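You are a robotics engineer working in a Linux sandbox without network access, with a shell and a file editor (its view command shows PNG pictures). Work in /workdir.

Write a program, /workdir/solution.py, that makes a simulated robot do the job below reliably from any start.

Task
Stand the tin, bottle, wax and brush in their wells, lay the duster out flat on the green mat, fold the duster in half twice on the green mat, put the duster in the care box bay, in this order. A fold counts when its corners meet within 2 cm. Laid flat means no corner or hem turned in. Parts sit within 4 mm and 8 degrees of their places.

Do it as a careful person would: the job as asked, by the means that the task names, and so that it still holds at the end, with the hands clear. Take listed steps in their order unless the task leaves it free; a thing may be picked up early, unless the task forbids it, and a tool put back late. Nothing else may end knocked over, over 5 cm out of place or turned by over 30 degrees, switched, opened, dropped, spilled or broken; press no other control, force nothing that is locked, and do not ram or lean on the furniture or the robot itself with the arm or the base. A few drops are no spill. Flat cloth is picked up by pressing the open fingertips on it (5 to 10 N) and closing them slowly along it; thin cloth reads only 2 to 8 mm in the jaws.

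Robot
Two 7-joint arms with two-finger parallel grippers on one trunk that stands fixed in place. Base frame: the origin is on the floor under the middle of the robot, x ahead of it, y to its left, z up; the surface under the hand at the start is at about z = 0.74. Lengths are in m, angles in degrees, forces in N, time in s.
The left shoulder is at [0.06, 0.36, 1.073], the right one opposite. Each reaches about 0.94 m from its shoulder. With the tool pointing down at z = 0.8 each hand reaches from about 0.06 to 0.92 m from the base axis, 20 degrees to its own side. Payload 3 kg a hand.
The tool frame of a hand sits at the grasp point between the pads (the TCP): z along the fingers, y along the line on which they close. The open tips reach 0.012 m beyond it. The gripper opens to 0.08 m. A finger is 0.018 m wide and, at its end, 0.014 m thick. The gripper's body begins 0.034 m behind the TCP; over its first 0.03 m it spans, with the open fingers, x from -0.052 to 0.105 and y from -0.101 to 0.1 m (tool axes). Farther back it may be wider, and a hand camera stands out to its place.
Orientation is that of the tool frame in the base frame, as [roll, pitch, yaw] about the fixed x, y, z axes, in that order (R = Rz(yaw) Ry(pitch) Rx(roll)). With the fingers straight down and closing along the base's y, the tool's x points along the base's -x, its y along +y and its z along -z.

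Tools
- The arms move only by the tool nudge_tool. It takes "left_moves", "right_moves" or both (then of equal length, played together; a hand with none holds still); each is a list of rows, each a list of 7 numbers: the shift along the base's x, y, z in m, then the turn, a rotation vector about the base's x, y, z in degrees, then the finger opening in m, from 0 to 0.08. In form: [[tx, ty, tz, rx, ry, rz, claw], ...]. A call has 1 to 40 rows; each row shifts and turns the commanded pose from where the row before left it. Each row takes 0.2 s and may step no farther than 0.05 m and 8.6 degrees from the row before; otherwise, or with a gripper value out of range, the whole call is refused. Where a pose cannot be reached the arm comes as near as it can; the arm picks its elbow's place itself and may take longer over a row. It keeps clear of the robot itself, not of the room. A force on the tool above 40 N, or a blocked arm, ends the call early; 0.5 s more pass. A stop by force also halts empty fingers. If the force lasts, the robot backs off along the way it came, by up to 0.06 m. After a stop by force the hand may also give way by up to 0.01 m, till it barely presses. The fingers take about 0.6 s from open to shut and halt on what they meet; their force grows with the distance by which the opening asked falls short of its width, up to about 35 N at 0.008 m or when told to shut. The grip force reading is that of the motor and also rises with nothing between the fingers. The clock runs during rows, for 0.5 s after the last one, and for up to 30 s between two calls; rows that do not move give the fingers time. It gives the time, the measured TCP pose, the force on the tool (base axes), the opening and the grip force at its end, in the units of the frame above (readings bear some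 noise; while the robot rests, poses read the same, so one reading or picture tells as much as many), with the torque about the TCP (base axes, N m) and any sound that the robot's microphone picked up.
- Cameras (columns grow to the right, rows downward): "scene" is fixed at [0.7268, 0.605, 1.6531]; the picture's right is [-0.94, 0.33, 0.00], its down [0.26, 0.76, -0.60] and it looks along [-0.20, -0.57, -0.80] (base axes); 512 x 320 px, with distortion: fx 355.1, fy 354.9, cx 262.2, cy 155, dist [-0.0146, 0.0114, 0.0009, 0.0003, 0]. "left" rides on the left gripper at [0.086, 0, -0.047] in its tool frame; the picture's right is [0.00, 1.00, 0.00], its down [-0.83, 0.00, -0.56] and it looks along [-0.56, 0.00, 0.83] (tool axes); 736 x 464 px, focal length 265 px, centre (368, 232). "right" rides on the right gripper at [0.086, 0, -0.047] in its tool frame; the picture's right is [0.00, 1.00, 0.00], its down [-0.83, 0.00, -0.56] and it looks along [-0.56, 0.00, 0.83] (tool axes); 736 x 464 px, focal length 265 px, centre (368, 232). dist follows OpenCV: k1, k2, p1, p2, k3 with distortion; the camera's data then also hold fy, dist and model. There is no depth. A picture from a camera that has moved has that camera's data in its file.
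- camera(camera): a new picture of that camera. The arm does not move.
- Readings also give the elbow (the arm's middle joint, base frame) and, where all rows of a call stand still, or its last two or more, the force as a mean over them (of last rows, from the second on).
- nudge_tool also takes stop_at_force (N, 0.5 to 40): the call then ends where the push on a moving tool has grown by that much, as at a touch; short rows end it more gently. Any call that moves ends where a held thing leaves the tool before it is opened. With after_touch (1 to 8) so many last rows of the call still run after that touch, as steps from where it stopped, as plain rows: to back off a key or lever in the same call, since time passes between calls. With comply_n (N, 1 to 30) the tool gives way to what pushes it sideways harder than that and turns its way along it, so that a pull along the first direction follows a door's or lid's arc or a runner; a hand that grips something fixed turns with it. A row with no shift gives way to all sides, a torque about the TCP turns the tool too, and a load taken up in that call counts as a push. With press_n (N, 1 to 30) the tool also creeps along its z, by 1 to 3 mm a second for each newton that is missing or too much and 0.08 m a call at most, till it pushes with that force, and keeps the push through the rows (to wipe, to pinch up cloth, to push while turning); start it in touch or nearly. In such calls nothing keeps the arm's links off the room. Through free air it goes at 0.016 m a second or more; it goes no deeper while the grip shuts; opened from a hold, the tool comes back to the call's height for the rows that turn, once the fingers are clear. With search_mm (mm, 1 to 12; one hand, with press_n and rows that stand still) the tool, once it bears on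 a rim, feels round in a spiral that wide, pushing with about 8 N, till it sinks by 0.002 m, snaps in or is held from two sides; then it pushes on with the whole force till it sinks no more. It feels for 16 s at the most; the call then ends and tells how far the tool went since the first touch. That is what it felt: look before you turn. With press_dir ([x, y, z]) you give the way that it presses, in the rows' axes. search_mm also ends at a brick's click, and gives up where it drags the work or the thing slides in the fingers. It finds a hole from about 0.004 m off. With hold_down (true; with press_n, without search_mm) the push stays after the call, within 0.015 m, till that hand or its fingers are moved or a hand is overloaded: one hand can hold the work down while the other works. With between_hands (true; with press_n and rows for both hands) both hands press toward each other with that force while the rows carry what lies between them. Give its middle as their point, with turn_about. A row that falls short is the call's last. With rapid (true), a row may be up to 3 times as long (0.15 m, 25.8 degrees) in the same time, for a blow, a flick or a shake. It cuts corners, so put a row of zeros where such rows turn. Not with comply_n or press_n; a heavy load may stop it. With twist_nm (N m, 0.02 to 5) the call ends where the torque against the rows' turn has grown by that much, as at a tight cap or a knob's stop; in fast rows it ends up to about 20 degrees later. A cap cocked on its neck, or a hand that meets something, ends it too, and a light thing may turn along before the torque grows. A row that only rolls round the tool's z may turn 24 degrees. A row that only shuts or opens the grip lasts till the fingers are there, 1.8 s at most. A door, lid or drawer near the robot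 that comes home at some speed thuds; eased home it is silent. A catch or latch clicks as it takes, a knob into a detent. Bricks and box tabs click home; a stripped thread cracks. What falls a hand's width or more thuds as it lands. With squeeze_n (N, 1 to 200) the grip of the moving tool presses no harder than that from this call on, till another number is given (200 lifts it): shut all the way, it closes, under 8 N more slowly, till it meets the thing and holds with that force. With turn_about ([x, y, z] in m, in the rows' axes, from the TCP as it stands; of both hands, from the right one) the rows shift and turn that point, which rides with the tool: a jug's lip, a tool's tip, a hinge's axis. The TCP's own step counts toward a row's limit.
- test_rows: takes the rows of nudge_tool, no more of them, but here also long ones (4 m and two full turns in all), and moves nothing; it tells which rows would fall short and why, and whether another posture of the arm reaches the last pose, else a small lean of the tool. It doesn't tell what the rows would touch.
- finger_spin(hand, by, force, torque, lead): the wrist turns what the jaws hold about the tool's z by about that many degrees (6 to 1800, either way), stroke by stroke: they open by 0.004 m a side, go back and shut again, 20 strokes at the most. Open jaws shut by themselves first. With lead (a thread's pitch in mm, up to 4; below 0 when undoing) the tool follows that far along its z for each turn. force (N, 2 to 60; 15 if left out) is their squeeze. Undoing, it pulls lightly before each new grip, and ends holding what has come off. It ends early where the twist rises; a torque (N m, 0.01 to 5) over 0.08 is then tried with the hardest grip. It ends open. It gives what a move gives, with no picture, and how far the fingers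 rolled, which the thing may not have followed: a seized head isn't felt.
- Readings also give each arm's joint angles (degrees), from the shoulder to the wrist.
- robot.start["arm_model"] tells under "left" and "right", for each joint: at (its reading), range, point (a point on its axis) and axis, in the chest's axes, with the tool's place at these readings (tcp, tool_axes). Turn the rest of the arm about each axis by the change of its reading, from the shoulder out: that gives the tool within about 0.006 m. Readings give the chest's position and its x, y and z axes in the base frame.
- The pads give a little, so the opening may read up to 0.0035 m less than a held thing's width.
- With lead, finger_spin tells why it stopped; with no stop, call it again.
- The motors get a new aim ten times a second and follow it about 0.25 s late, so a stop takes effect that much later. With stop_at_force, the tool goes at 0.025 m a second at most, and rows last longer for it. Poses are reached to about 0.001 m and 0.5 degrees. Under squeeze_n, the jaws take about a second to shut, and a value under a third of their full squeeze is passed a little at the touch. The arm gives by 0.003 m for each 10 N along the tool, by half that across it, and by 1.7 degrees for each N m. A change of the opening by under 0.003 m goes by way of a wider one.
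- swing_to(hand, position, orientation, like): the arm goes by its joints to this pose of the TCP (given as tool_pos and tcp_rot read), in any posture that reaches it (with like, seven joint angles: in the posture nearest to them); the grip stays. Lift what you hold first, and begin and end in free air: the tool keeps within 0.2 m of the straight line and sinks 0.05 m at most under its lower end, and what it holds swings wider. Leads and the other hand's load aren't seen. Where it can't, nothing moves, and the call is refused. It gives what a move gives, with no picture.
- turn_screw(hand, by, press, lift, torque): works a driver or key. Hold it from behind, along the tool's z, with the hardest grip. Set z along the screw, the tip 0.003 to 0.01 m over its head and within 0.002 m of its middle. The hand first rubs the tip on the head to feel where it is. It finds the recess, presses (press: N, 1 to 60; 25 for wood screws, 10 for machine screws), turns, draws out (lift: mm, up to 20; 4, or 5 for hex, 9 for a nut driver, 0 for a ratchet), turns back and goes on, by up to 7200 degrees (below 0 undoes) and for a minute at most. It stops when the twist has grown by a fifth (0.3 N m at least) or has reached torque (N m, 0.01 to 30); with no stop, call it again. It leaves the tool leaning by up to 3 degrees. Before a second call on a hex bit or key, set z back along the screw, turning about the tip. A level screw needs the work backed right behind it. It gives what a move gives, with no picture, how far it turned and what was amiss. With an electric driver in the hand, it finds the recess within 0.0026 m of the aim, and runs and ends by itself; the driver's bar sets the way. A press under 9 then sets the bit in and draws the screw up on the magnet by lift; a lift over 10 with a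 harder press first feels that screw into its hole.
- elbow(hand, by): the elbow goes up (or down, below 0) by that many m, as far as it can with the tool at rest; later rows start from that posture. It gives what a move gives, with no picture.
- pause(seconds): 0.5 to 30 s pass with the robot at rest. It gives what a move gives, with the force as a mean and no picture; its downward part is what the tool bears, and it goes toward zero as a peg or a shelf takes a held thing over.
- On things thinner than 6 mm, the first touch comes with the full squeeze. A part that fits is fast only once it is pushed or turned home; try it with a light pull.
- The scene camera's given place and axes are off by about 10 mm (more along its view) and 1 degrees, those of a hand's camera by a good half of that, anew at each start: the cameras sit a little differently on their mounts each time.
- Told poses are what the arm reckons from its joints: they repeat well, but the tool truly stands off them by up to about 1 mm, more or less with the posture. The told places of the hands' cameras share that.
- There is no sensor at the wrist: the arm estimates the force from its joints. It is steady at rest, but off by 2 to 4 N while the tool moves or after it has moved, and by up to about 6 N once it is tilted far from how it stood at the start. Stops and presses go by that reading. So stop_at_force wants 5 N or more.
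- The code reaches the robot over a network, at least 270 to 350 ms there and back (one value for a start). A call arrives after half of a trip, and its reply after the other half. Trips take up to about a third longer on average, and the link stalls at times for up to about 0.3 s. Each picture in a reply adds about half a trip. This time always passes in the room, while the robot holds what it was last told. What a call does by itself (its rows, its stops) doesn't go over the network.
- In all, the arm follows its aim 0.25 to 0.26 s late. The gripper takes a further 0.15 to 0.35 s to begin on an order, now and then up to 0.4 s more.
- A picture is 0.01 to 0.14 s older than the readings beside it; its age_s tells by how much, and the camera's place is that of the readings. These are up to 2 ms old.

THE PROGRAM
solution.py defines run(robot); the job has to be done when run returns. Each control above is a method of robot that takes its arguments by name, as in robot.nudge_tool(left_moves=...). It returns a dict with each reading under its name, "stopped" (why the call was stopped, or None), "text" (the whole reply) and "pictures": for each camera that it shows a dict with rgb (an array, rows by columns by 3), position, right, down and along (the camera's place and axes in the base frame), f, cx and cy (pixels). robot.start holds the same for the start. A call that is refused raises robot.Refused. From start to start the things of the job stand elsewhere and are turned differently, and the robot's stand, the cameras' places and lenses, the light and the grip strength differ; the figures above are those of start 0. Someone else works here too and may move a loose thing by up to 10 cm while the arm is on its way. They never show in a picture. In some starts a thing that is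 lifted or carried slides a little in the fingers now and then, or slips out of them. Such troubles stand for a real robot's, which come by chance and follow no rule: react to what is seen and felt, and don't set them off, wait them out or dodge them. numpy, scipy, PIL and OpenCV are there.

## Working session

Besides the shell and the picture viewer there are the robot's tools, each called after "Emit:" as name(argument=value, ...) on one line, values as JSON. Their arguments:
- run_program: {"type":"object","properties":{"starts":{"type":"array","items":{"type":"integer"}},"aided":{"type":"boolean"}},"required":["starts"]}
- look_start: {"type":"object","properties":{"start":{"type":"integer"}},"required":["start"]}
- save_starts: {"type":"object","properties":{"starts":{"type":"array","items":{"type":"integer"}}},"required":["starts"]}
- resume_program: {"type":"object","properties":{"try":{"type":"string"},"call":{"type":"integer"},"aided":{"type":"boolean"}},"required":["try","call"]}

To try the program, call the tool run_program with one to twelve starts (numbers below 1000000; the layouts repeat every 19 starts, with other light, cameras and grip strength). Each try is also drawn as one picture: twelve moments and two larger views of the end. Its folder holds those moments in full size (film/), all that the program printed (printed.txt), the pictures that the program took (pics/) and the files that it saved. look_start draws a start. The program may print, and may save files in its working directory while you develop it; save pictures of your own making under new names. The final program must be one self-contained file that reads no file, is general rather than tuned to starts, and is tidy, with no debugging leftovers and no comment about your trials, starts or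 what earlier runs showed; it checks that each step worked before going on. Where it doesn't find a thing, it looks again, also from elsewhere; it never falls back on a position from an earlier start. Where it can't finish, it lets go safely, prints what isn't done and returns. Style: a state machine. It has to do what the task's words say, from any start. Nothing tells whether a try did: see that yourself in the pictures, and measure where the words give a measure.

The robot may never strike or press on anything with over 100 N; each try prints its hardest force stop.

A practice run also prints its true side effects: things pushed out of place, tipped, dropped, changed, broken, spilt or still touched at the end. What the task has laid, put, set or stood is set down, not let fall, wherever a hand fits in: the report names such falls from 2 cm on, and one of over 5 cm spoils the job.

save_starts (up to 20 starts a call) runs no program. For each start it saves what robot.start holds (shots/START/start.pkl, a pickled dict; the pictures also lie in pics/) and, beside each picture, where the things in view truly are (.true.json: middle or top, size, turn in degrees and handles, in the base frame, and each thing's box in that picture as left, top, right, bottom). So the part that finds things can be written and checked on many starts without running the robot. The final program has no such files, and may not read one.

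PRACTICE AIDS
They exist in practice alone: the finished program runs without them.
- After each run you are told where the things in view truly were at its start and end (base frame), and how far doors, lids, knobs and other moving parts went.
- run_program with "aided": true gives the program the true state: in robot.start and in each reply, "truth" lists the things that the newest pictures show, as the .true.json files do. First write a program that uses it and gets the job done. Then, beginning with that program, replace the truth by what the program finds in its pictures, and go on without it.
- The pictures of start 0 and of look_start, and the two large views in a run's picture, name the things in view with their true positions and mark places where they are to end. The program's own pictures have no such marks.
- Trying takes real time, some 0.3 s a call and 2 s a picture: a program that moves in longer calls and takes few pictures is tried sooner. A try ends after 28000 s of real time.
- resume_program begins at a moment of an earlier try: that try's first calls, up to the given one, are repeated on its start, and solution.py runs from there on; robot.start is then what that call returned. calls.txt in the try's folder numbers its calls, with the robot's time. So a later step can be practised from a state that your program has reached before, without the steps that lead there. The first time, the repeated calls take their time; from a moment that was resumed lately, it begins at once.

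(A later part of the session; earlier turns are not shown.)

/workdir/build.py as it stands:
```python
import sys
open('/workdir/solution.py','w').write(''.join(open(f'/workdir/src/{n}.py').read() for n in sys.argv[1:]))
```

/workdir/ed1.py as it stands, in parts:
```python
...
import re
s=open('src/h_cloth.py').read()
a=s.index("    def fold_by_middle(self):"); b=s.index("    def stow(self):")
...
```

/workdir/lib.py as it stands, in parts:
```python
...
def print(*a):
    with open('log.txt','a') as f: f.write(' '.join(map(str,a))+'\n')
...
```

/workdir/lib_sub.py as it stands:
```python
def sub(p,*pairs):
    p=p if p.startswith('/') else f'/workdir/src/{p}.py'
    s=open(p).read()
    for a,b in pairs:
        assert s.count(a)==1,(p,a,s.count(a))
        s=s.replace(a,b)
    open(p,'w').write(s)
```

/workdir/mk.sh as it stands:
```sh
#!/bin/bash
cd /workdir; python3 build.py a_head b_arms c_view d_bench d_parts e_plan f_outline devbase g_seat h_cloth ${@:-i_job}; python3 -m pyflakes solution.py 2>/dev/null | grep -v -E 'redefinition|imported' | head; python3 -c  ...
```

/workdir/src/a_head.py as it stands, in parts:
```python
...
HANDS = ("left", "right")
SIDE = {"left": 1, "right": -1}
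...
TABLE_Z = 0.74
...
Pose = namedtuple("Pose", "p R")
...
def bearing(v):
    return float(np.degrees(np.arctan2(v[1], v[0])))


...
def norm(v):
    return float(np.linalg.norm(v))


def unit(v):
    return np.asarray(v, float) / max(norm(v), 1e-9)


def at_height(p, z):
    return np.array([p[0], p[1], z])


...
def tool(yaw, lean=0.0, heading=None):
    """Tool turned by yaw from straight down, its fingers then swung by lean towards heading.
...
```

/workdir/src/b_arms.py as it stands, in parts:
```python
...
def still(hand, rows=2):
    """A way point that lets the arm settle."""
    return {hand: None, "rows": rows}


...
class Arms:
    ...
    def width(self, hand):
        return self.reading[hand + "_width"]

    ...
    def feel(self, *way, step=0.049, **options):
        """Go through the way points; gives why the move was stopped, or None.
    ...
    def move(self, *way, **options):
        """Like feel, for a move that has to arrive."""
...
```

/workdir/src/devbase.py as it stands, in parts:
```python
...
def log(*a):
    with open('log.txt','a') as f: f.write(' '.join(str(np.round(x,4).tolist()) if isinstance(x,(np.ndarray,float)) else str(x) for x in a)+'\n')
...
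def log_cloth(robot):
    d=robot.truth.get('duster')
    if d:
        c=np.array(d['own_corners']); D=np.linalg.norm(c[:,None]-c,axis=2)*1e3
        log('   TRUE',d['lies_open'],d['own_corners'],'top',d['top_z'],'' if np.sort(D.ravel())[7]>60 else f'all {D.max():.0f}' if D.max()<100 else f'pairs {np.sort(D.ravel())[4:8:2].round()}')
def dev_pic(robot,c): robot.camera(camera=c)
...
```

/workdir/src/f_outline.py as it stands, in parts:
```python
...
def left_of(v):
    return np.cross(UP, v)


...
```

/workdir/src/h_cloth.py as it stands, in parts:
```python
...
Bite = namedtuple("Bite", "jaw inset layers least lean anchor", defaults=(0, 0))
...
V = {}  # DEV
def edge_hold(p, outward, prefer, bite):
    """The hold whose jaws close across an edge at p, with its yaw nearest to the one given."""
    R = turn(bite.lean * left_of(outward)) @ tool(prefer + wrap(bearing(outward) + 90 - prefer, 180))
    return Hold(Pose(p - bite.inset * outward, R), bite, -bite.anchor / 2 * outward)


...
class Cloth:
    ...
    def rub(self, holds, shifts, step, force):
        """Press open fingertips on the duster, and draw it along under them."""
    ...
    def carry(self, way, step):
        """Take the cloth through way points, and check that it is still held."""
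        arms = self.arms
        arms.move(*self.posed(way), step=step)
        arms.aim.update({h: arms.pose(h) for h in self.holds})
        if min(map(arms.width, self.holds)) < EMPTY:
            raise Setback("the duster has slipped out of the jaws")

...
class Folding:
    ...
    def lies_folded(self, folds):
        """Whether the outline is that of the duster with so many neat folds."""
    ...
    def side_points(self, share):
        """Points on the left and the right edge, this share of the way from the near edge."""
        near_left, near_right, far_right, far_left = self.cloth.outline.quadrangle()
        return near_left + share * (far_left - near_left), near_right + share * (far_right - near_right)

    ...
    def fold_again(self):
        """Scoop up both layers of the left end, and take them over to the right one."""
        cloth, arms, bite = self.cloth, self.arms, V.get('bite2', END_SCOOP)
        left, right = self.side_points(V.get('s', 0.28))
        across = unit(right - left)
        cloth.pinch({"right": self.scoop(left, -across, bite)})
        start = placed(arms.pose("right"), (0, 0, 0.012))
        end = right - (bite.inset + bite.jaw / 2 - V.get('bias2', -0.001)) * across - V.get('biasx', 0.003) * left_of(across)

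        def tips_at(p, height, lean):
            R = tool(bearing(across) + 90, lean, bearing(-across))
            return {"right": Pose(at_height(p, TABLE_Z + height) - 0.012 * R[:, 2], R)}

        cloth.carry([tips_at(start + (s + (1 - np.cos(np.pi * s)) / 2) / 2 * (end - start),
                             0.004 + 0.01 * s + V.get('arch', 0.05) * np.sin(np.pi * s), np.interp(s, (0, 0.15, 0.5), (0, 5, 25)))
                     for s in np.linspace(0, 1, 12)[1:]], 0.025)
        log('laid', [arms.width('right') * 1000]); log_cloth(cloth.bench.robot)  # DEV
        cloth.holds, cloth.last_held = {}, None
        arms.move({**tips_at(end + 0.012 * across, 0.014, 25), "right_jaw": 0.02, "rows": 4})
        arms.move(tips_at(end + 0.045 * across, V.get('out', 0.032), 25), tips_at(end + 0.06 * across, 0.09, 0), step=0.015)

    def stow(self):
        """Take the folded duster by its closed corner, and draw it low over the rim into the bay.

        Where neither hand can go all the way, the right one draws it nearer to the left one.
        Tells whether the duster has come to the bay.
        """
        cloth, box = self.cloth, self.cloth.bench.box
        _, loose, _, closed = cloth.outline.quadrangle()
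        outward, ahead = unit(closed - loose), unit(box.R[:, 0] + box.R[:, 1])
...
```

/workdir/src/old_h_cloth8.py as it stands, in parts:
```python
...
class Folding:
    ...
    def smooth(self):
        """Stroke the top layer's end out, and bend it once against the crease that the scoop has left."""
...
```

```bash
cd /workdir; cat > c2.py <<'EOF'
# corners after fold 2 relative to the lowest one, layer by layer (L1 far right, L2 near right, L3 near left, L4 far left)
import glob,re,sys,numpy as np
T=lambda l:np.array(eval(re.search(r'\[\[.*\]\]',l)[0]))*1e3
for d in sorted(sum([glob.glob('runs/'+g) for g in sys.argv[1].split(',')],[])):
    L=open(d+'/log.txt').read().split('\n'); o=None; last=None; st=''
    for l in L:
        if 'TRUE' in l: last=T(l)
        if l.startswith('ACT fold1'):
            m=last.mean(0); o=[int(np.argmax((last-m)[:,:2]@v)) for v in ((1,-1),(-1,-1),(-1,1),(1,1))]; print(d[5:],'flat z',(last[o][:,2]-740).astype(int).tolist())
        if l.startswith('ACT'): st=l[4:].strip()
        if o is None: continue
        if l.startswith('sides 1') and st=='fold1':
            c=last[o]; print('    f1  L2-L1',(c[1]-c[0]).astype(int).tolist(),'L3-L4',(c[2]-c[3]).astype(int).tolist(),'z',(c[:,2]-740).astype(int).tolist())
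        if l.startswith('sides 2'):
            c=last[o]; D=c[:,None]-c; print('   ',st[:5].ljust(5),' '.join('(%3d %3d %2d)'%(*(p-c[0])[:2],p[2]-740) for p in c),'%d/%d'%(np.linalg.norm(D,axis=2).max(),np.linalg.norm(D[...,:2],axis=2).max()))
EOF
python3 c2.py '051_*'; grep -E "pic|ACT|sides" runs/051_start49/log.txt | cut -c1-60 | tail -22
```

```text
051_start11 flat z [7, 1, 2, 7]
    f1  L2-L1 [0, -4, 1] L3-L4 [-4, -6, 3] z [1, 2, 6, 3]
    fold2 (  0   0  1) (  0  -5  3) ( -4  -4  9) ( -1   6 19) 19/11
    stow  (  0   0  7) (  0  -3  9) ( -1   2 13) (  0   6 18) 12/9
051_start27 flat z [3, 15, 2, 10]
    f1  L2-L1 [1, 8, 16] L3-L4 [-2, -7, -2] z [1, 17, 4, 6]
    fold2 (  0   0  1) (  2  -3 11) ( -1   3 13) (  2  11 22) 23/14
    stow  (  0   0  7) (  4  -1 18) (  6   7 18) (  6  10 19) 16/11
051_start30 flat z [13, 1, 7, 6]
    f1  L2-L1 [-1, 4, 1] L3-L4 [0, 1, 7] z [1, 2, 9, 2]
    fold2 (  0   0  1) ( -1   3  2) (  1  -7 12) (  3  10 20) 21/17
    stow  (  0   0  7) (  0   3  9) (  5  -8 15) (  5   4 22) 16/12
051_start46 flat z [13, 1, 1, 22]
    f1  L2-L1 [-3, 11, 0] L3-L4 [-29, 53, 0] z [2, 2, 1, 1]
    fold2 (  0   0  2) ( -2  10  2) (  4  27 21) ( 50  66  8) 83/82
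    stow  (  0   0 10) (  1   8 11) ( 16   9 25) ( 53  72 16) 89/89
051_start49 flat z [10, 1, 4, 13]
    f1  L2-L1 [0, -5, 1] L3-L4 [-2, -7, 5] z [1, 2, 6, 1]
    fold2 (  0   0  1) (  0  -5  3) ( -4   0 13) ( -1  10 22) 24/15
    stow  (  0   0  7) (  0  -1  9) (  0   6 10) ( -2  15 20) 19/16
051_start65 flat z [8, 14, 9, 16]
    f1  L2-L1 [-1, 4, 14] L3-L4 [-1, -11, 10] z [6, 20, 11, 1]
    fold2 (  0   0  1) (  1  -6  6) (  5  -3  7) (  4  14 21) 25/20
    stow  (  0   0  9) (  4  -3 16) (  5   5 14) (  8  22 28) 30/25
051_start68 flat z [9, 1, 5, 18]
    f1  L2-L1 [-1, -6, 1] L3-L4 [-1, -7, 11] z [1, 2, 12, 1]
    fold2 (  0   0  1) ( -2  -5  3) ( -5   2  5) ( -1  10 26) 27/15
    stow  (  0   0  7) (  0  -4  8) (  0   8 24) (  2   7 28) 22/12
051_start87 flat z [11, 2, 3, 11]
    f1  L2-L1 [0, -8, 2] L3-L4 [-3, -2, 6] z [1, 3, 7, 1]
    fold2 (  0   0  1) (  0  -7  3) ( -3  -6 10) ( -1   9 19) 22/16
    stow  (  0   0  7) (  1  -5  8) (  0  -2 13) (  0  10 19) 18/15
#31 pic 045_left.png
#32 pic 046_right.png
#43 pic 061_right.png
sides 0 [-6.9563, -51.7725, -14.0978, -49.6215] 0.8021 corne
ACT hem [0.5496, -0.0264] [0.5507, -0.237] 0.538
#46 pic 065_left.png
#47 pic 066_right.png
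#58 pic 080_right.png
sides 0 [-4.256, -0.5018, -8.2988, -5.3916] 0.9693 corner ga
ACT fold1
#61 pic 084_left.png
#62 pic 085_right.png
#72 pic 098_right.png
sides 1 [-0.7732, -0.7016, -4.8939, -1.3456] 0.9838 corner g
ACT fold2
#74 pic 100_right.png
#82 pic 110_right.png
sides 2 [4.2284, 3.8385, 0.2214, 0.1412] 1.0272 corner gaps 
ACT stow
#85 pic 113_left.png
#93 pic 124_left.png
sides 2 [1.9285, 4.3957, -14.3182, -10.5845] 0.9317 corner g
```

```bash
cd /workdir; cat > ed2.py <<'EOF'
from lib_sub import sub
s=open('src/h_cloth.py').read()
a=s.index("        end = right - (bite.inset + bite.jaw / 2 - V.get('bias2'"); b=s.index("    def stow(self):")
s=s[:a]+'''        height, lean = V.get('h2', 0.014), V.get('lean2', 25)
        end = (right - (bite.inset + bite.jaw / 2 - V.get('bias2', -0.001) + (height - 0.008) ** 2 / 0.232) * across
               - V.get('biasx', 0.003) * left_of(across))

        def tips_at(p, height, lean):
            R = tool(bearing(across) + 90, lean, bearing(-across))
            return {"right": Pose(at_height(p, TABLE_Z + height) - 0.012 * R[:, 2], R)}

        cloth.carry([tips_at(start + (s + (1 - np.cos(np.pi * s)) / 2) / 2 * (end - start),
                             0.004 + (height - 0.004) * s + (V.get('arch', 0.057) - height / 2) * np.sin(np.pi * s),
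                             np.interp(s, (0, 0.15, 0.5, 0.8), (0, 5, 25, lean)))
                     for s in np.linspace(0, 1, 12)[1:]], 0.025)
        log('laid', [arms.width('right') * 1000]); log_cloth(cloth.bench.robot)  # DEV
        if V.get('pics'): dev_pic(cloth.bench.robot, 'right')  # DEV
        cloth.holds, cloth.last_held = {}, None
        arms.move({**tips_at(end + 0.012 * across, height, lean), "right_jaw": 0.02, "rows": 4})
        arms.move(tips_at(end + 0.045 * across, max(height, V.get('out', 0.032)), lean), tips_at(end + 0.06 * across, 0.09, 0), step=0.015)

'''+s[b:]
open('src/h_cloth.py','w').write(s)
EOF
python3 ed2.py; ./mk.sh; cat > queue.txt <<'EOF'
run='051_start49',folds=1,nostow=1,cycles=1,h2=0.045,lean2=45,pics=1
run='051_start49',folds=1,nostow=1,cycles=1,h2=0.045,lean2=45,s=0.15,pics=1
EOF
grep -n "camera" runs/051_start49/calls.txt | tail -8; sed -n 66,76p runs/051_start49/calls.txt | cut -c1-150
```

```text
58:58 179.4 s camera
61:61 185.7 s camera
62:62 186.3 s camera
72:72 223.6 s camera
74:74 230.6 s camera
82:82 254.2 s camera
85:85 265.1 s camera
93:93 299.4 s camera
66 203.0 s nudge_tool
67 210.6 s nudge_tool
68 212.8 s nudge_tool
69 214.5 s nudge_tool
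70 218.9 s nudge_tool
71 223.2 s nudge_tool
72 223.6 s camera
73 230.2 s nudge_tool
74 230.6 s camera
75 233.3 s nudge_tool
76 237.6 s nudge_tool
```

Emit:
resume_program(try="051_start49", call=72, aided=true)

```text
start 49: the program ran to its end; ended at 258 s after 13 calls; force stops 0; side effects: none; picture: runs/052_start49/film.png
truly, at the start (base frame, m): dubbin tin middle [0.524, 0.153, 0.754], turned 169.0 degrees; oil bottle middle [0.675, 0.319, 0.779], turned 73.0 degrees; wax block middle [0.489, 0.268, 0.757], turned 35.0 degrees; horsehair brush middle [0.498, 0.059, 0.757], turned -84.0 degrees; duster middle [0.719, -0.186, 0.758], its own corners [[0.664, -0.093, 0.741], [0.699, -0.185, 0.741], [0.818, -0.222, 0.745], [0.643, -0.239, 0.741]], 24% lying open; green mat top [0.678, -0.18, 0.74], turned -90.0 degrees; care box bay top [0.691, 0.145, 0.746], turned -90.0 degrees; wooden care box middle [0.728, 0.145, 0.753], turned -90.0 degrees; order box lid flap middle [0.698, 0.487, 0.741], turned to 0.0 degrees (shut 90.0, open 0.0); pocket panel middle [0.768, -0.495, 0.759], turned -90.0 degrees
truly, at the end (base frame, m): dubbin tin middle [0.524, 0.153, 0.754], turned 169.0 degrees; oil bottle middle [0.675, 0.319, 0.779], turned 73.0 degrees; wax block middle [0.489, 0.268, 0.757], turned 35.0 degrees; horsehair brush middle [0.498, 0.059, 0.757], turned -84.0 degrees; duster middle [0.57, -0.231, 0.746], its own corners [[0.491, -0.253, 0.753], [0.498, -0.304, 0.741], [0.507, -0.303, 0.743], [0.508, -0.299, 0.741]], 26% lying open; green mat top [0.678, -0.18, 0.74], turned -90.0 degrees; care box bay top [0.691, 0.145, 0.746], turned -90.0 degrees; order box right lid wing middle [0.589, 0.588, 0.741], turned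 to 0.0 degrees (shut 90.0, open 0.0); order box right back ear middle [0.58, 0.7, 0.741], turned to 0.0 degrees (shut 90.0, open 0.0); order box right side middle [0.58, 0.811, 0.741], turned to 0.0 degrees (shut 90.0, open 0.0); order box lid middle [0.698, 0.591, 0.741], turned to 0.0 degrees (shut 90.0, open 0.0); order box lid flap middle [0.698, 0.487, 0.741], turned to 0.0 degrees (shut 90.0, open 0.0); order box back wall middle [0.698, 0.699, 0.741], turned to -0.0 degrees (shut 90.0, open 0.0)
truly, parts that move: order box lid flap turns from 90 (shut) to 0 (open) degrees: 0 at the start, 0 to 0 on the way, 0 at the end; order box right lid wing turns from 90 (shut) to 0 (open) degrees: 0 at the start, 0 to 0 on the way, 0 at the end; order box right back ear turns from 90 (shut) to 0 (open) degrees: 0 at the start, 0 to 0 on the way, 0 at the end; order box right side turns from 90 (shut) to 0 (open) degrees: 0 at the start, 0 to 0 on the way, 0 at the end; order box lid turns from 90 (shut) to 0 (open) degrees: 0 at the start, 0 to 0 on the way, 0 at the end; order box back wall turns from 90 (shut) to 0 (open) degrees: -0 at the start, -0 to -0 on the way, -0 at the end
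run='051_start49',folds=1,nostow=1,cycles=1,h2=0.045,lean2=45,pics=1
```

Emit:
resume_program(try="051_start49", call=72, aided=true)

```text
start 49: the program ran to its end; ended at 258 s after 13 calls; force stops 0; side effects: none; picture: runs/053_start49/film.png
truly, at the start (base frame, m): dubbin tin middle [0.524, 0.153, 0.754], turned 169.0 degrees; oil bottle middle [0.675, 0.319, 0.779], turned 73.0 degrees; wax block middle [0.489, 0.268, 0.757], turned 35.0 degrees; horsehair brush middle [0.498, 0.059, 0.757], turned -84.0 degrees; duster middle [0.719, -0.186, 0.758], its own corners [[0.664, -0.093, 0.741], [0.699, -0.185, 0.741], [0.818, -0.222, 0.745], [0.643, -0.239, 0.741]], 24% lying open; green mat top [0.678, -0.18, 0.74], turned -90.0 degrees; care box bay top [0.691, 0.145, 0.746], turned -90.0 degrees; wooden care box middle [0.728, 0.145, 0.753], turned -90.0 degrees; order box lid flap middle [0.698, 0.487, 0.741], turned to 0.0 degrees (shut 90.0, open 0.0); pocket panel middle [0.768, -0.495, 0.759], turned -90.0 degrees
truly, at the end (base frame, m): dubbin tin middle [0.524, 0.153, 0.754], turned 169.0 degrees; oil bottle middle [0.675, 0.319, 0.779], turned 73.0 degrees; wax block middle [0.489, 0.268, 0.757], turned 35.0 degrees; horsehair brush middle [0.498, 0.059, 0.757], turned -84.0 degrees; duster middle [0.568, -0.228, 0.747], its own corners [[0.494, -0.278, 0.757], [0.501, -0.305, 0.742], [0.507, -0.303, 0.743], [0.508, -0.299, 0.741]], 26% lying open; green mat top [0.678, -0.18, 0.74], turned -90.0 degrees; care box bay top [0.691, 0.145, 0.746], turned -90.0 degrees; order box right lid wing middle [0.589, 0.588, 0.741], turned to 0.0 degrees (shut 90.0, open 0.0); order box right back ear middle [0.58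, 0.7, 0.741], turned to 0.0 degrees (shut 90.0, open 0.0); order box right side middle [0.58, 0.811, 0.741], turned to 0.0 degrees (shut 90.0, open 0.0); order box lid middle [0.698, 0.591, 0.741], turned to 0.0 degrees (shut 90.0, open 0.0); order box lid flap middle [0.698, 0.487, 0.741], turned to 0.0 degrees (shut 90.0, open 0.0); order box back wall middle [0.698, 0.699, 0.741], turned to -0.0 degrees (shut 90.0, open 0.0)
truly, parts that move: order box lid flap turns from 90 (shut) to 0 (open) degrees: 0 at the start, 0 to 0 on the way, 0 at the end; order box right lid wing turns from 90 (shut) to 0 (open) degrees: 0 at the start, 0 to 0 on the way, 0 at the end; order box right back ear turns from 90 (shut) to 0 (open) degrees: 0 at the start, 0 to 0 on the way, 0 at the end; order box right side turns from 90 (shut) to 0 (open) degrees: 0 at the start, 0 to 0 on the way, 0 at the end; order box lid turns from 90 (shut) to 0 (open) degrees: 0 at the start, 0 to 0 on the way, 0 at the end; order box back wall turns from 90 (shut) to 0 (open) degrees: -0 at the start, -0 to -0 on the way, -0 at the end
run='051_start49',folds=1,nostow=1,cycles=1,h2=0.045,lean2=45,s=0.15,pics=1
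```

```bash
cd /workdir; cat > c3.py <<'EOF'
# resumed fold-2 tries: corners in layer order through the stages
import glob,re,sys,numpy as np
T=lambda l:np.array(eval(re.search(r'\[\[.*\]\]',l)[0]))*1e3
for d in sorted(sum([glob.glob('runs/'+g) for g in sys.argv[1].split(',')],[])):
    L=open(d+'/log.txt').read().split('\n'); o=None; tag=''; print(d[5:],L[0][8:])
    for l in L:
        if l[:1] not in '# ' : tag=l[:9]
        if l.startswith('SETB'): print('   ',l[:100])
        if 'TRUE' in l:
            c=T(l)
            if o is None: y=np.argsort(c[:,1]); o=[*sorted(y[:2],key=lambda k:c[k,2]),*sorted(y[2:],key=lambda k:-c[k,2])]
            c=c[o]; D=c[:,None]-c
            if D.max()<120: print('   ',tag.ljust(9),' '.join('(%3d %3d %2d)'%(*(p-c[0])[:2],p[2]-740) for p in c),'%d/%d'%(np.linalg.norm(D,axis=2).max(),np.linalg.norm(D[...,:2],axis=2).max()))
EOF
python3 c3.py '052_*,053_*'
```

```text
052_start49 run='051_start49',folds=1,nostow=1,cycles=1,h2=0.045,lean2=45,pics=1
    laid [3.3 (  0   0  1) ( -1  -4  2) (  8  15 61) ( -2  48 55) 74/52
    outline 0 (  0   0  1) ( -1  -4  3) (-10  -5  1) (-17  46 13) 53/52
053_start49 run='051_start49',folds=1,nostow=1,cycles=1,h2=0.045,lean2=45,s=0.15,pics=1
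    laid [3.3 (  0   0  1) ( -1  -4  2) ( -3  14 59) ( -3  37 45) 59/41
    outline 0 (  0   0  1) ( -1  -4  3) ( -7  -6  2) (-14  21 17) 31/28
```

```bash
cd /workdir; cat crop.py; grep -E "pic|pinched|lifted" runs/052_start49/log.txt runs/053_start49/log.txt| cut -c1-100
```

```text
# crop.py cols size run:num ... : crops round the duster, enlarged
from dv import *
cols=int(sys.argv[1]); S=int(sys.argv[2]); ims=[]
for a in sys.argv[3:]:
    r,sel=a.split('='); d='runs/'+r
    for n in sel.split(','):
        f=glob.glob(f'{d}/pics/{int(n):03d}_*.png')[0]; im=cv2.imread(f)[:,:,::-1].astype(float)
        b=(im[...,2]>1.15*im[...,1])&(im[...,2]>1.3*im[...,0])&(im[...,2]>50)
        k,lab,st,_=cv2.connectedComponentsWithStats(b.astype(np.uint8)); x,y,w,h,_=st[1+np.argmax(st[1:,4])]
        m=max(w,h)//2+10; cx,cy=x+w//2,y+h//2
        c=cv2.getRectSubPix(im.astype(np.uint8),(int(2*m),int(2*m)),(float(cx),float(cy)))
        c=cv2.resize(c,(S,S),interpolation=cv2.INTER_CUBIC); c=np.clip((c.astype(float)-20)*1.5,0,255).astype(np.uint8)
        cv2.putText(c,f'{r[:3]}/{r[9:]} {n}',(4,14),0,0.45,(255,255,0),1,cv2.LINE_AA); ims.append(c)
sheet(ims,cols)
runs/052_start49/log.txt:VARIANT run='051_start49',folds=1,nostow=1,cycles=1,h2=0.045,lean2=45,pics=
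runs/052_start49/log.txt:#2 pic 101_right.png
runs/052_start49/log.txt:#4 pic 103_right.png
runs/052_start49/log.txt:pinched [11.0] ['right']
runs/052_start49/log.txt:lifted [11.0]
runs/052_start49/log.txt:#9 pic 109_right.png
runs/052_start49/log.txt:#13 pic 114_right.png
runs/053_start49/log.txt:VARIANT run='051_start49',folds=1,nostow=1,cycles=1,h2=0.045,lean2=45,s=0.1
runs/053_start49/log.txt:#2 pic 102_right.png
runs/053_start49/log.txt:#4 pic 104_right.png
runs/053_start49/log.txt:pinched [3.3] ['right']
runs/053_start49/log.txt:lifted [3.3]
runs/053_start49/log.txt:#9 pic 110_right.png
runs/053_start49/log.txt:#13 pic 115_right.png
```

```bash
cd /workdir; python3 crop.py 3 400 051_start49=110 052_start49=109,114 051_start49=98 053_start49=110,115
```

```text
(no output)
```

View /workdir/v/m.png

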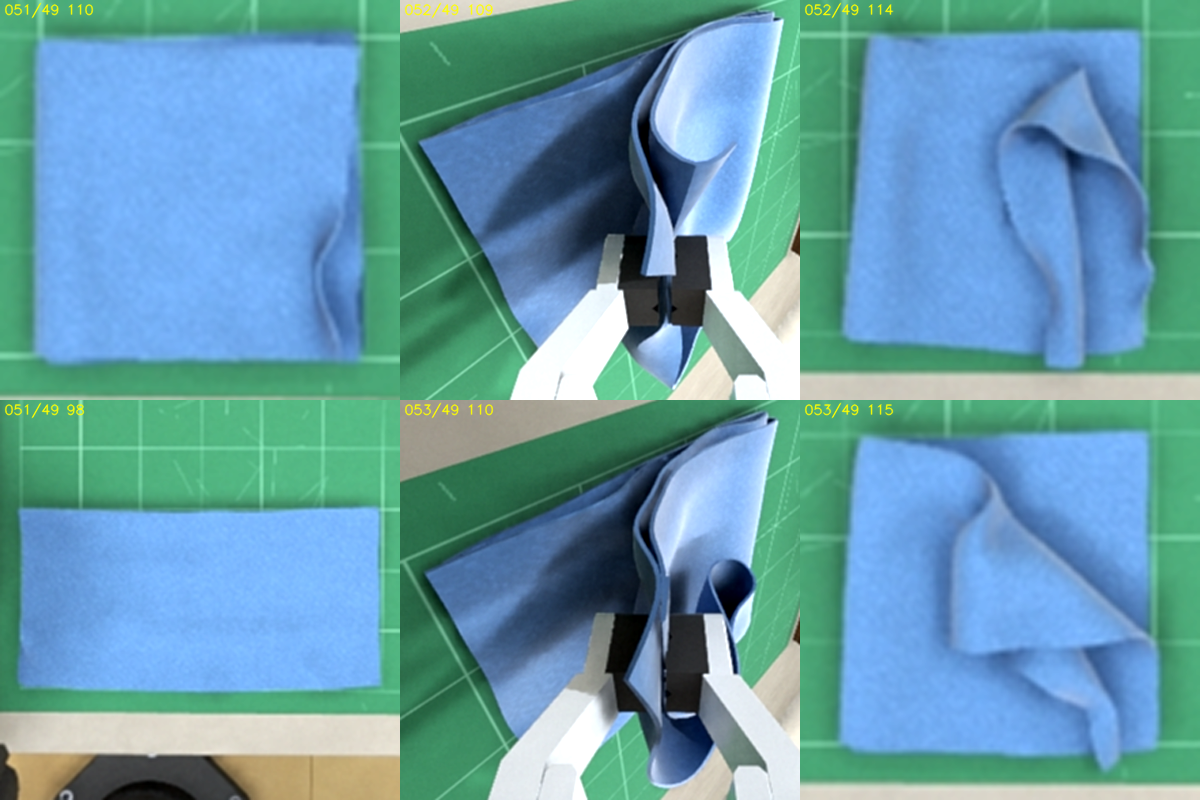

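```bash
cd /workdir; cat > ed3.py <<'EOF'
from lib_sub import sub
sub('h_cloth',
("FINGERTIPS = Bite(0.025, 0.0, 1, 0.0)\n","FINGERTIPS = Bite(0.025, 0.0, 1, 0.0)\nSTROKE = Bite(0.0, 0.048, 4, 0.0, -2, 1.0)\n"),
("""    def rub(self, holds, shifts, step, force):
        \"\"\"Press open fingertips on the duster, and draw it along under them.\"\"\"
""","""    def rub(self, holds, way, force):
        \"\"\"Press fingertips on the duster, and go through the way points that way(their poses) gives.\"\"\"
"""),
("""        arms.feel({**low, "rows": 6}, {h: low[h].p + shifts[h] for h in holds}, step=step, press_n=force)
""","""        arms.feel({**low, "rows": 6}, *way(low), press_n=force)
"""),
("cloth.rub({hand: hold}, {hand: shift}, 0.006, 5)","cloth.rub({hand: hold}, lambda low: [{hand: low[hand].p + shift, \"step\": 0.006}], 5)"),
("""                return cloth.rub(holds, {h: SIDE[h] * (0.6 * abs(skew) + more) / 2 * along for h in HANDS}, 0.002, V.get('push', 10))
""","""                pull = (0.6 * abs(skew) + more) / 2 * along
                return cloth.rub(holds, lambda low: [{h: low[h].p + s * SIDE[h] * pull for h in HANDS}
                                                     for s in np.linspace(0.2, 1, 5)], 10)
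"""),
("""    def stow(self):
""","""    def smooth(self):
        \"\"\"Pin the folded duster with one finger, and stroke its loose hems flat with the other.\"\"\"
        for share in V.get('strokes', (0.3, 0.09)):
            left, right = self.side_points(share)
            hold = edge_hold(right, unit(right - left), 0, V.get('stroke', STROKE))
            self.cloth.rub({"right": hold}, lambda low: [
                *[{"right": low["right"].p - jaw * hold.slide, "right_jaw": jaw}
                  for jaw in np.arange(0.004, hold.bite.inset, 0.004)], still("right")], 4)
            if V.get('pics'): dev_pic(self.cloth.bench.robot, 'right'); log_cloth(self.cloth.bench.robot)  # DEV

    def stow(self):
"""))
sub('i_job',
("self.folds, self.stowed = 0, False","self.folds, self.smoothed, self.stowed = 0, False, False"),
("""            return self.stow_duster if folding""","""            if not self.smoothed and folding.lies_folded(2):
                return self.smooth_duster
            return self.stow_duster if folding"""),
("""        self.folds = 2
        return self.judge_duster
""","""        self.folds, self.smoothed = 2, False
        return self.judge_duster

    def smooth_duster(self):
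        log('ACT smooth')  # DEV
        self.smoothed = True
        self.folding.smooth()
        return self.judge_duster
"""))
EOF
python3 ed3.py; ./mk.sh; cat > queue.txt <<'EOF'
run='051_start49',folds=1,nostow=1,cycles=1,pics=1
EOF
```

```text
(no output)
```

Emit:
resume_program(try="051_start49", call=72, aided=true)

```text
start 49: the program ran to its end; ended at 294 s after 25 calls; force stops 0; side effects: none; picture: runs/054_start49/film.png
truly, at the start (base frame, m): dubbin tin middle [0.524, 0.153, 0.754], turned 169.0 degrees; oil bottle middle [0.675, 0.319, 0.779], turned 73.0 degrees; wax block middle [0.489, 0.268, 0.757], turned 35.0 degrees; horsehair brush middle [0.498, 0.059, 0.757], turned -84.0 degrees; duster middle [0.719, -0.186, 0.758], its own corners [[0.664, -0.093, 0.741], [0.699, -0.185, 0.741], [0.818, -0.222, 0.745], [0.643, -0.239, 0.741]], 24% lying open; green mat top [0.678, -0.18, 0.74], turned -90.0 degrees; care box bay top [0.691, 0.145, 0.746], turned -90.0 degrees; wooden care box middle [0.728, 0.145, 0.753], turned -90.0 degrees; order box lid flap middle [0.698, 0.487, 0.741], turned to 0.0 degrees (shut 90.0, open 0.0); pocket panel middle [0.768, -0.495, 0.759], turned -90.0 degrees
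truly, at the end (base frame, m): dubbin tin middle [0.524, 0.153, 0.754], turned 169.0 degrees; oil bottle middle [0.675, 0.319, 0.779], turned 73.0 degrees; wax block middle [0.489, 0.268, 0.757], turned 35.0 degrees; horsehair brush middle [0.498, 0.059, 0.757], turned -84.0 degrees; duster middle [0.574, -0.232, 0.745], its own corners [[0.516, -0.3, 0.752], [0.51, -0.309, 0.746], [0.509, -0.312, 0.743], [0.509, -0.307, 0.741]], 27% lying open; green mat top [0.678, -0.18, 0.74], turned -90.0 degrees; care box bay top [0.691, 0.145, 0.746], turned -90.0 degrees; order box right lid wing middle [0.589, 0.588, 0.741], turned to 0.0 degrees (shut 90.0, open 0.0); order box right back ear middle [0.58, 0.7, 0.741], turned to 0.0 degrees (shut 90.0, open 0.0); order box right side middle [0.58, 0.811, 0.741], turned to 0.0 degrees (shut 90.0, open 0.0); order box lid middle [0.698, 0.591, 0.741], turned to 0.0 degrees (shut 90.0, open 0.0); order box lid flap middle [0.698, 0.487, 0.741], turned to 0.0 degrees (shut 90.0, open 0.0); order box back wall middle [0.698, 0.699, 0.741], turned to -0.0 degrees (shut 90.0, open 0.0)
truly, parts that move: order box lid flap turns from 90 (shut) to 0 (open) degrees: 0 at the start, 0 to 0 on the way, 0 at the end; order box right lid wing turns from 90 (shut) to 0 (open) degrees: 0 at the start, 0 to 0 on the way, 0 at the end; order box right back ear turns from 90 (shut) to 0 (open) degrees: 0 at the start, 0 to 0 on the way, 0 at the end; order box right side turns from 90 (shut) to 0 (open) degrees: 0 at the start, 0 to 0 on the way, 0 at the end; order box lid turns from 90 (shut) to 0 (open) degrees: 0 at the start, 0 to 0 on the way, 0 at the end; order box back wall turns from 90 (shut) to 0 (open) degrees: -0 at the start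, -0 to -0 on the way, -0 at the end
run='051_start49',folds=1,nostow=1,cycles=1,pics=1
```

```bash
cd /workdir; python3 c3.py '054_*'; grep -E "pic|rubbed|pinched" runs/054_start49/log.txt | cut -c1-80
```

```text
054_start49 run='051_start49',folds=1,nostow=1,cycles=1,pics=1
    laid [11. (  0   0  1) ( -1  -4  2) (  3  19 32) (  7  29 30) 44/33
    outline 0 (  0   0  1) (  0  -5  3) (  2   1 13) (  9  17 20) 29/23
    rubbed [[ (  0   0  1) (  0  -5  2) (  0  -2  4) (  9   9 15) 21/16
    rubbed [[ (  0   0  1) (  0  -6  3) (  1  -3  7) (  8   8 15) 20/16
    rubbed [[ (  0   0  1) ( -1  -5  2) (  0  -2  4) (  6   8 13) 18/14
    rubbed [[ (  0   0  1) (  0  -5  3) (  1  -2  6) (  7   7 12) 16/13
    outline 0 (  0   0  1) (  0  -5  3) (  1  -2  6) (  7   7 12) 16/13
VARIANT run='051_start49',folds=1,nostow=1,cycles=1,pics=1
#2 pic 102_right.png
#4 pic 104_right.png
pinched [11.2] ['right']
#9 pic 110_right.png
#13 pic 115_right.png
rubbed [[1.4, 2.5, 3.4]] None
#18 pic 121_right.png
rubbed [[1.5, 1.5, 4.9]] None
#23 pic 127_right.png
#25 pic 129_right.png
```

```bash
cd /workdir; python3 crop.py 3 400 054_start49=104,110,115,121,127,129
```

```text
(no output)
```

View /workdir/v/m.png

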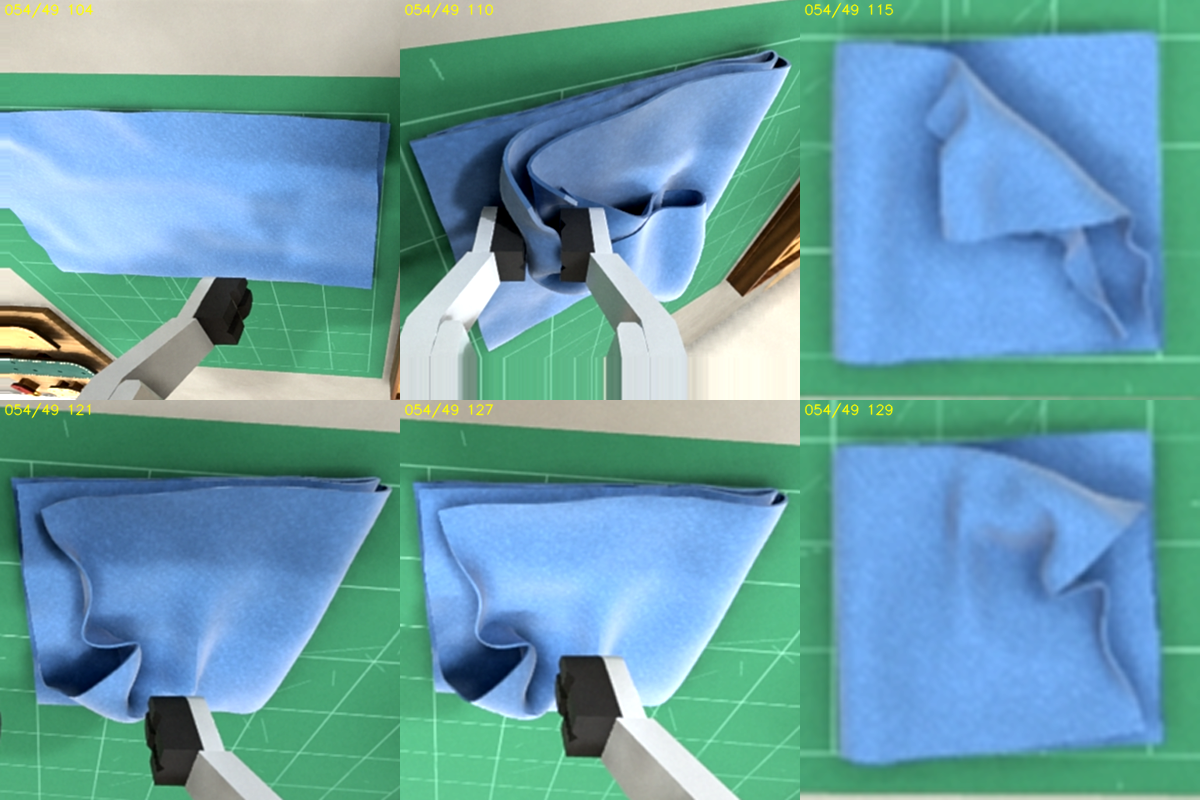

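```bash
cd /workdir; a=""; for s in 11 30 49 68 87 27 65 46; do n=$(grep -E "pic|^sides 2" runs/051_start$s/log.txt | grep -B1 "^sides 2" | grep pic | sed -E 's/.* pic 0*([0-9]+)_.*/\1/' | tr '\n' ',' | sed 's/,$//'); a="$a 051_start$s=$n"; done; echo $a; python3 crop.py 6 250 $a
```

```text
051_start11=112,125 051_start30=98,112 051_start49=110,124 051_start68=110,123 051_start87=111,124 051_start27=131,144 051_start65=118,131 051_start46=151,164
```

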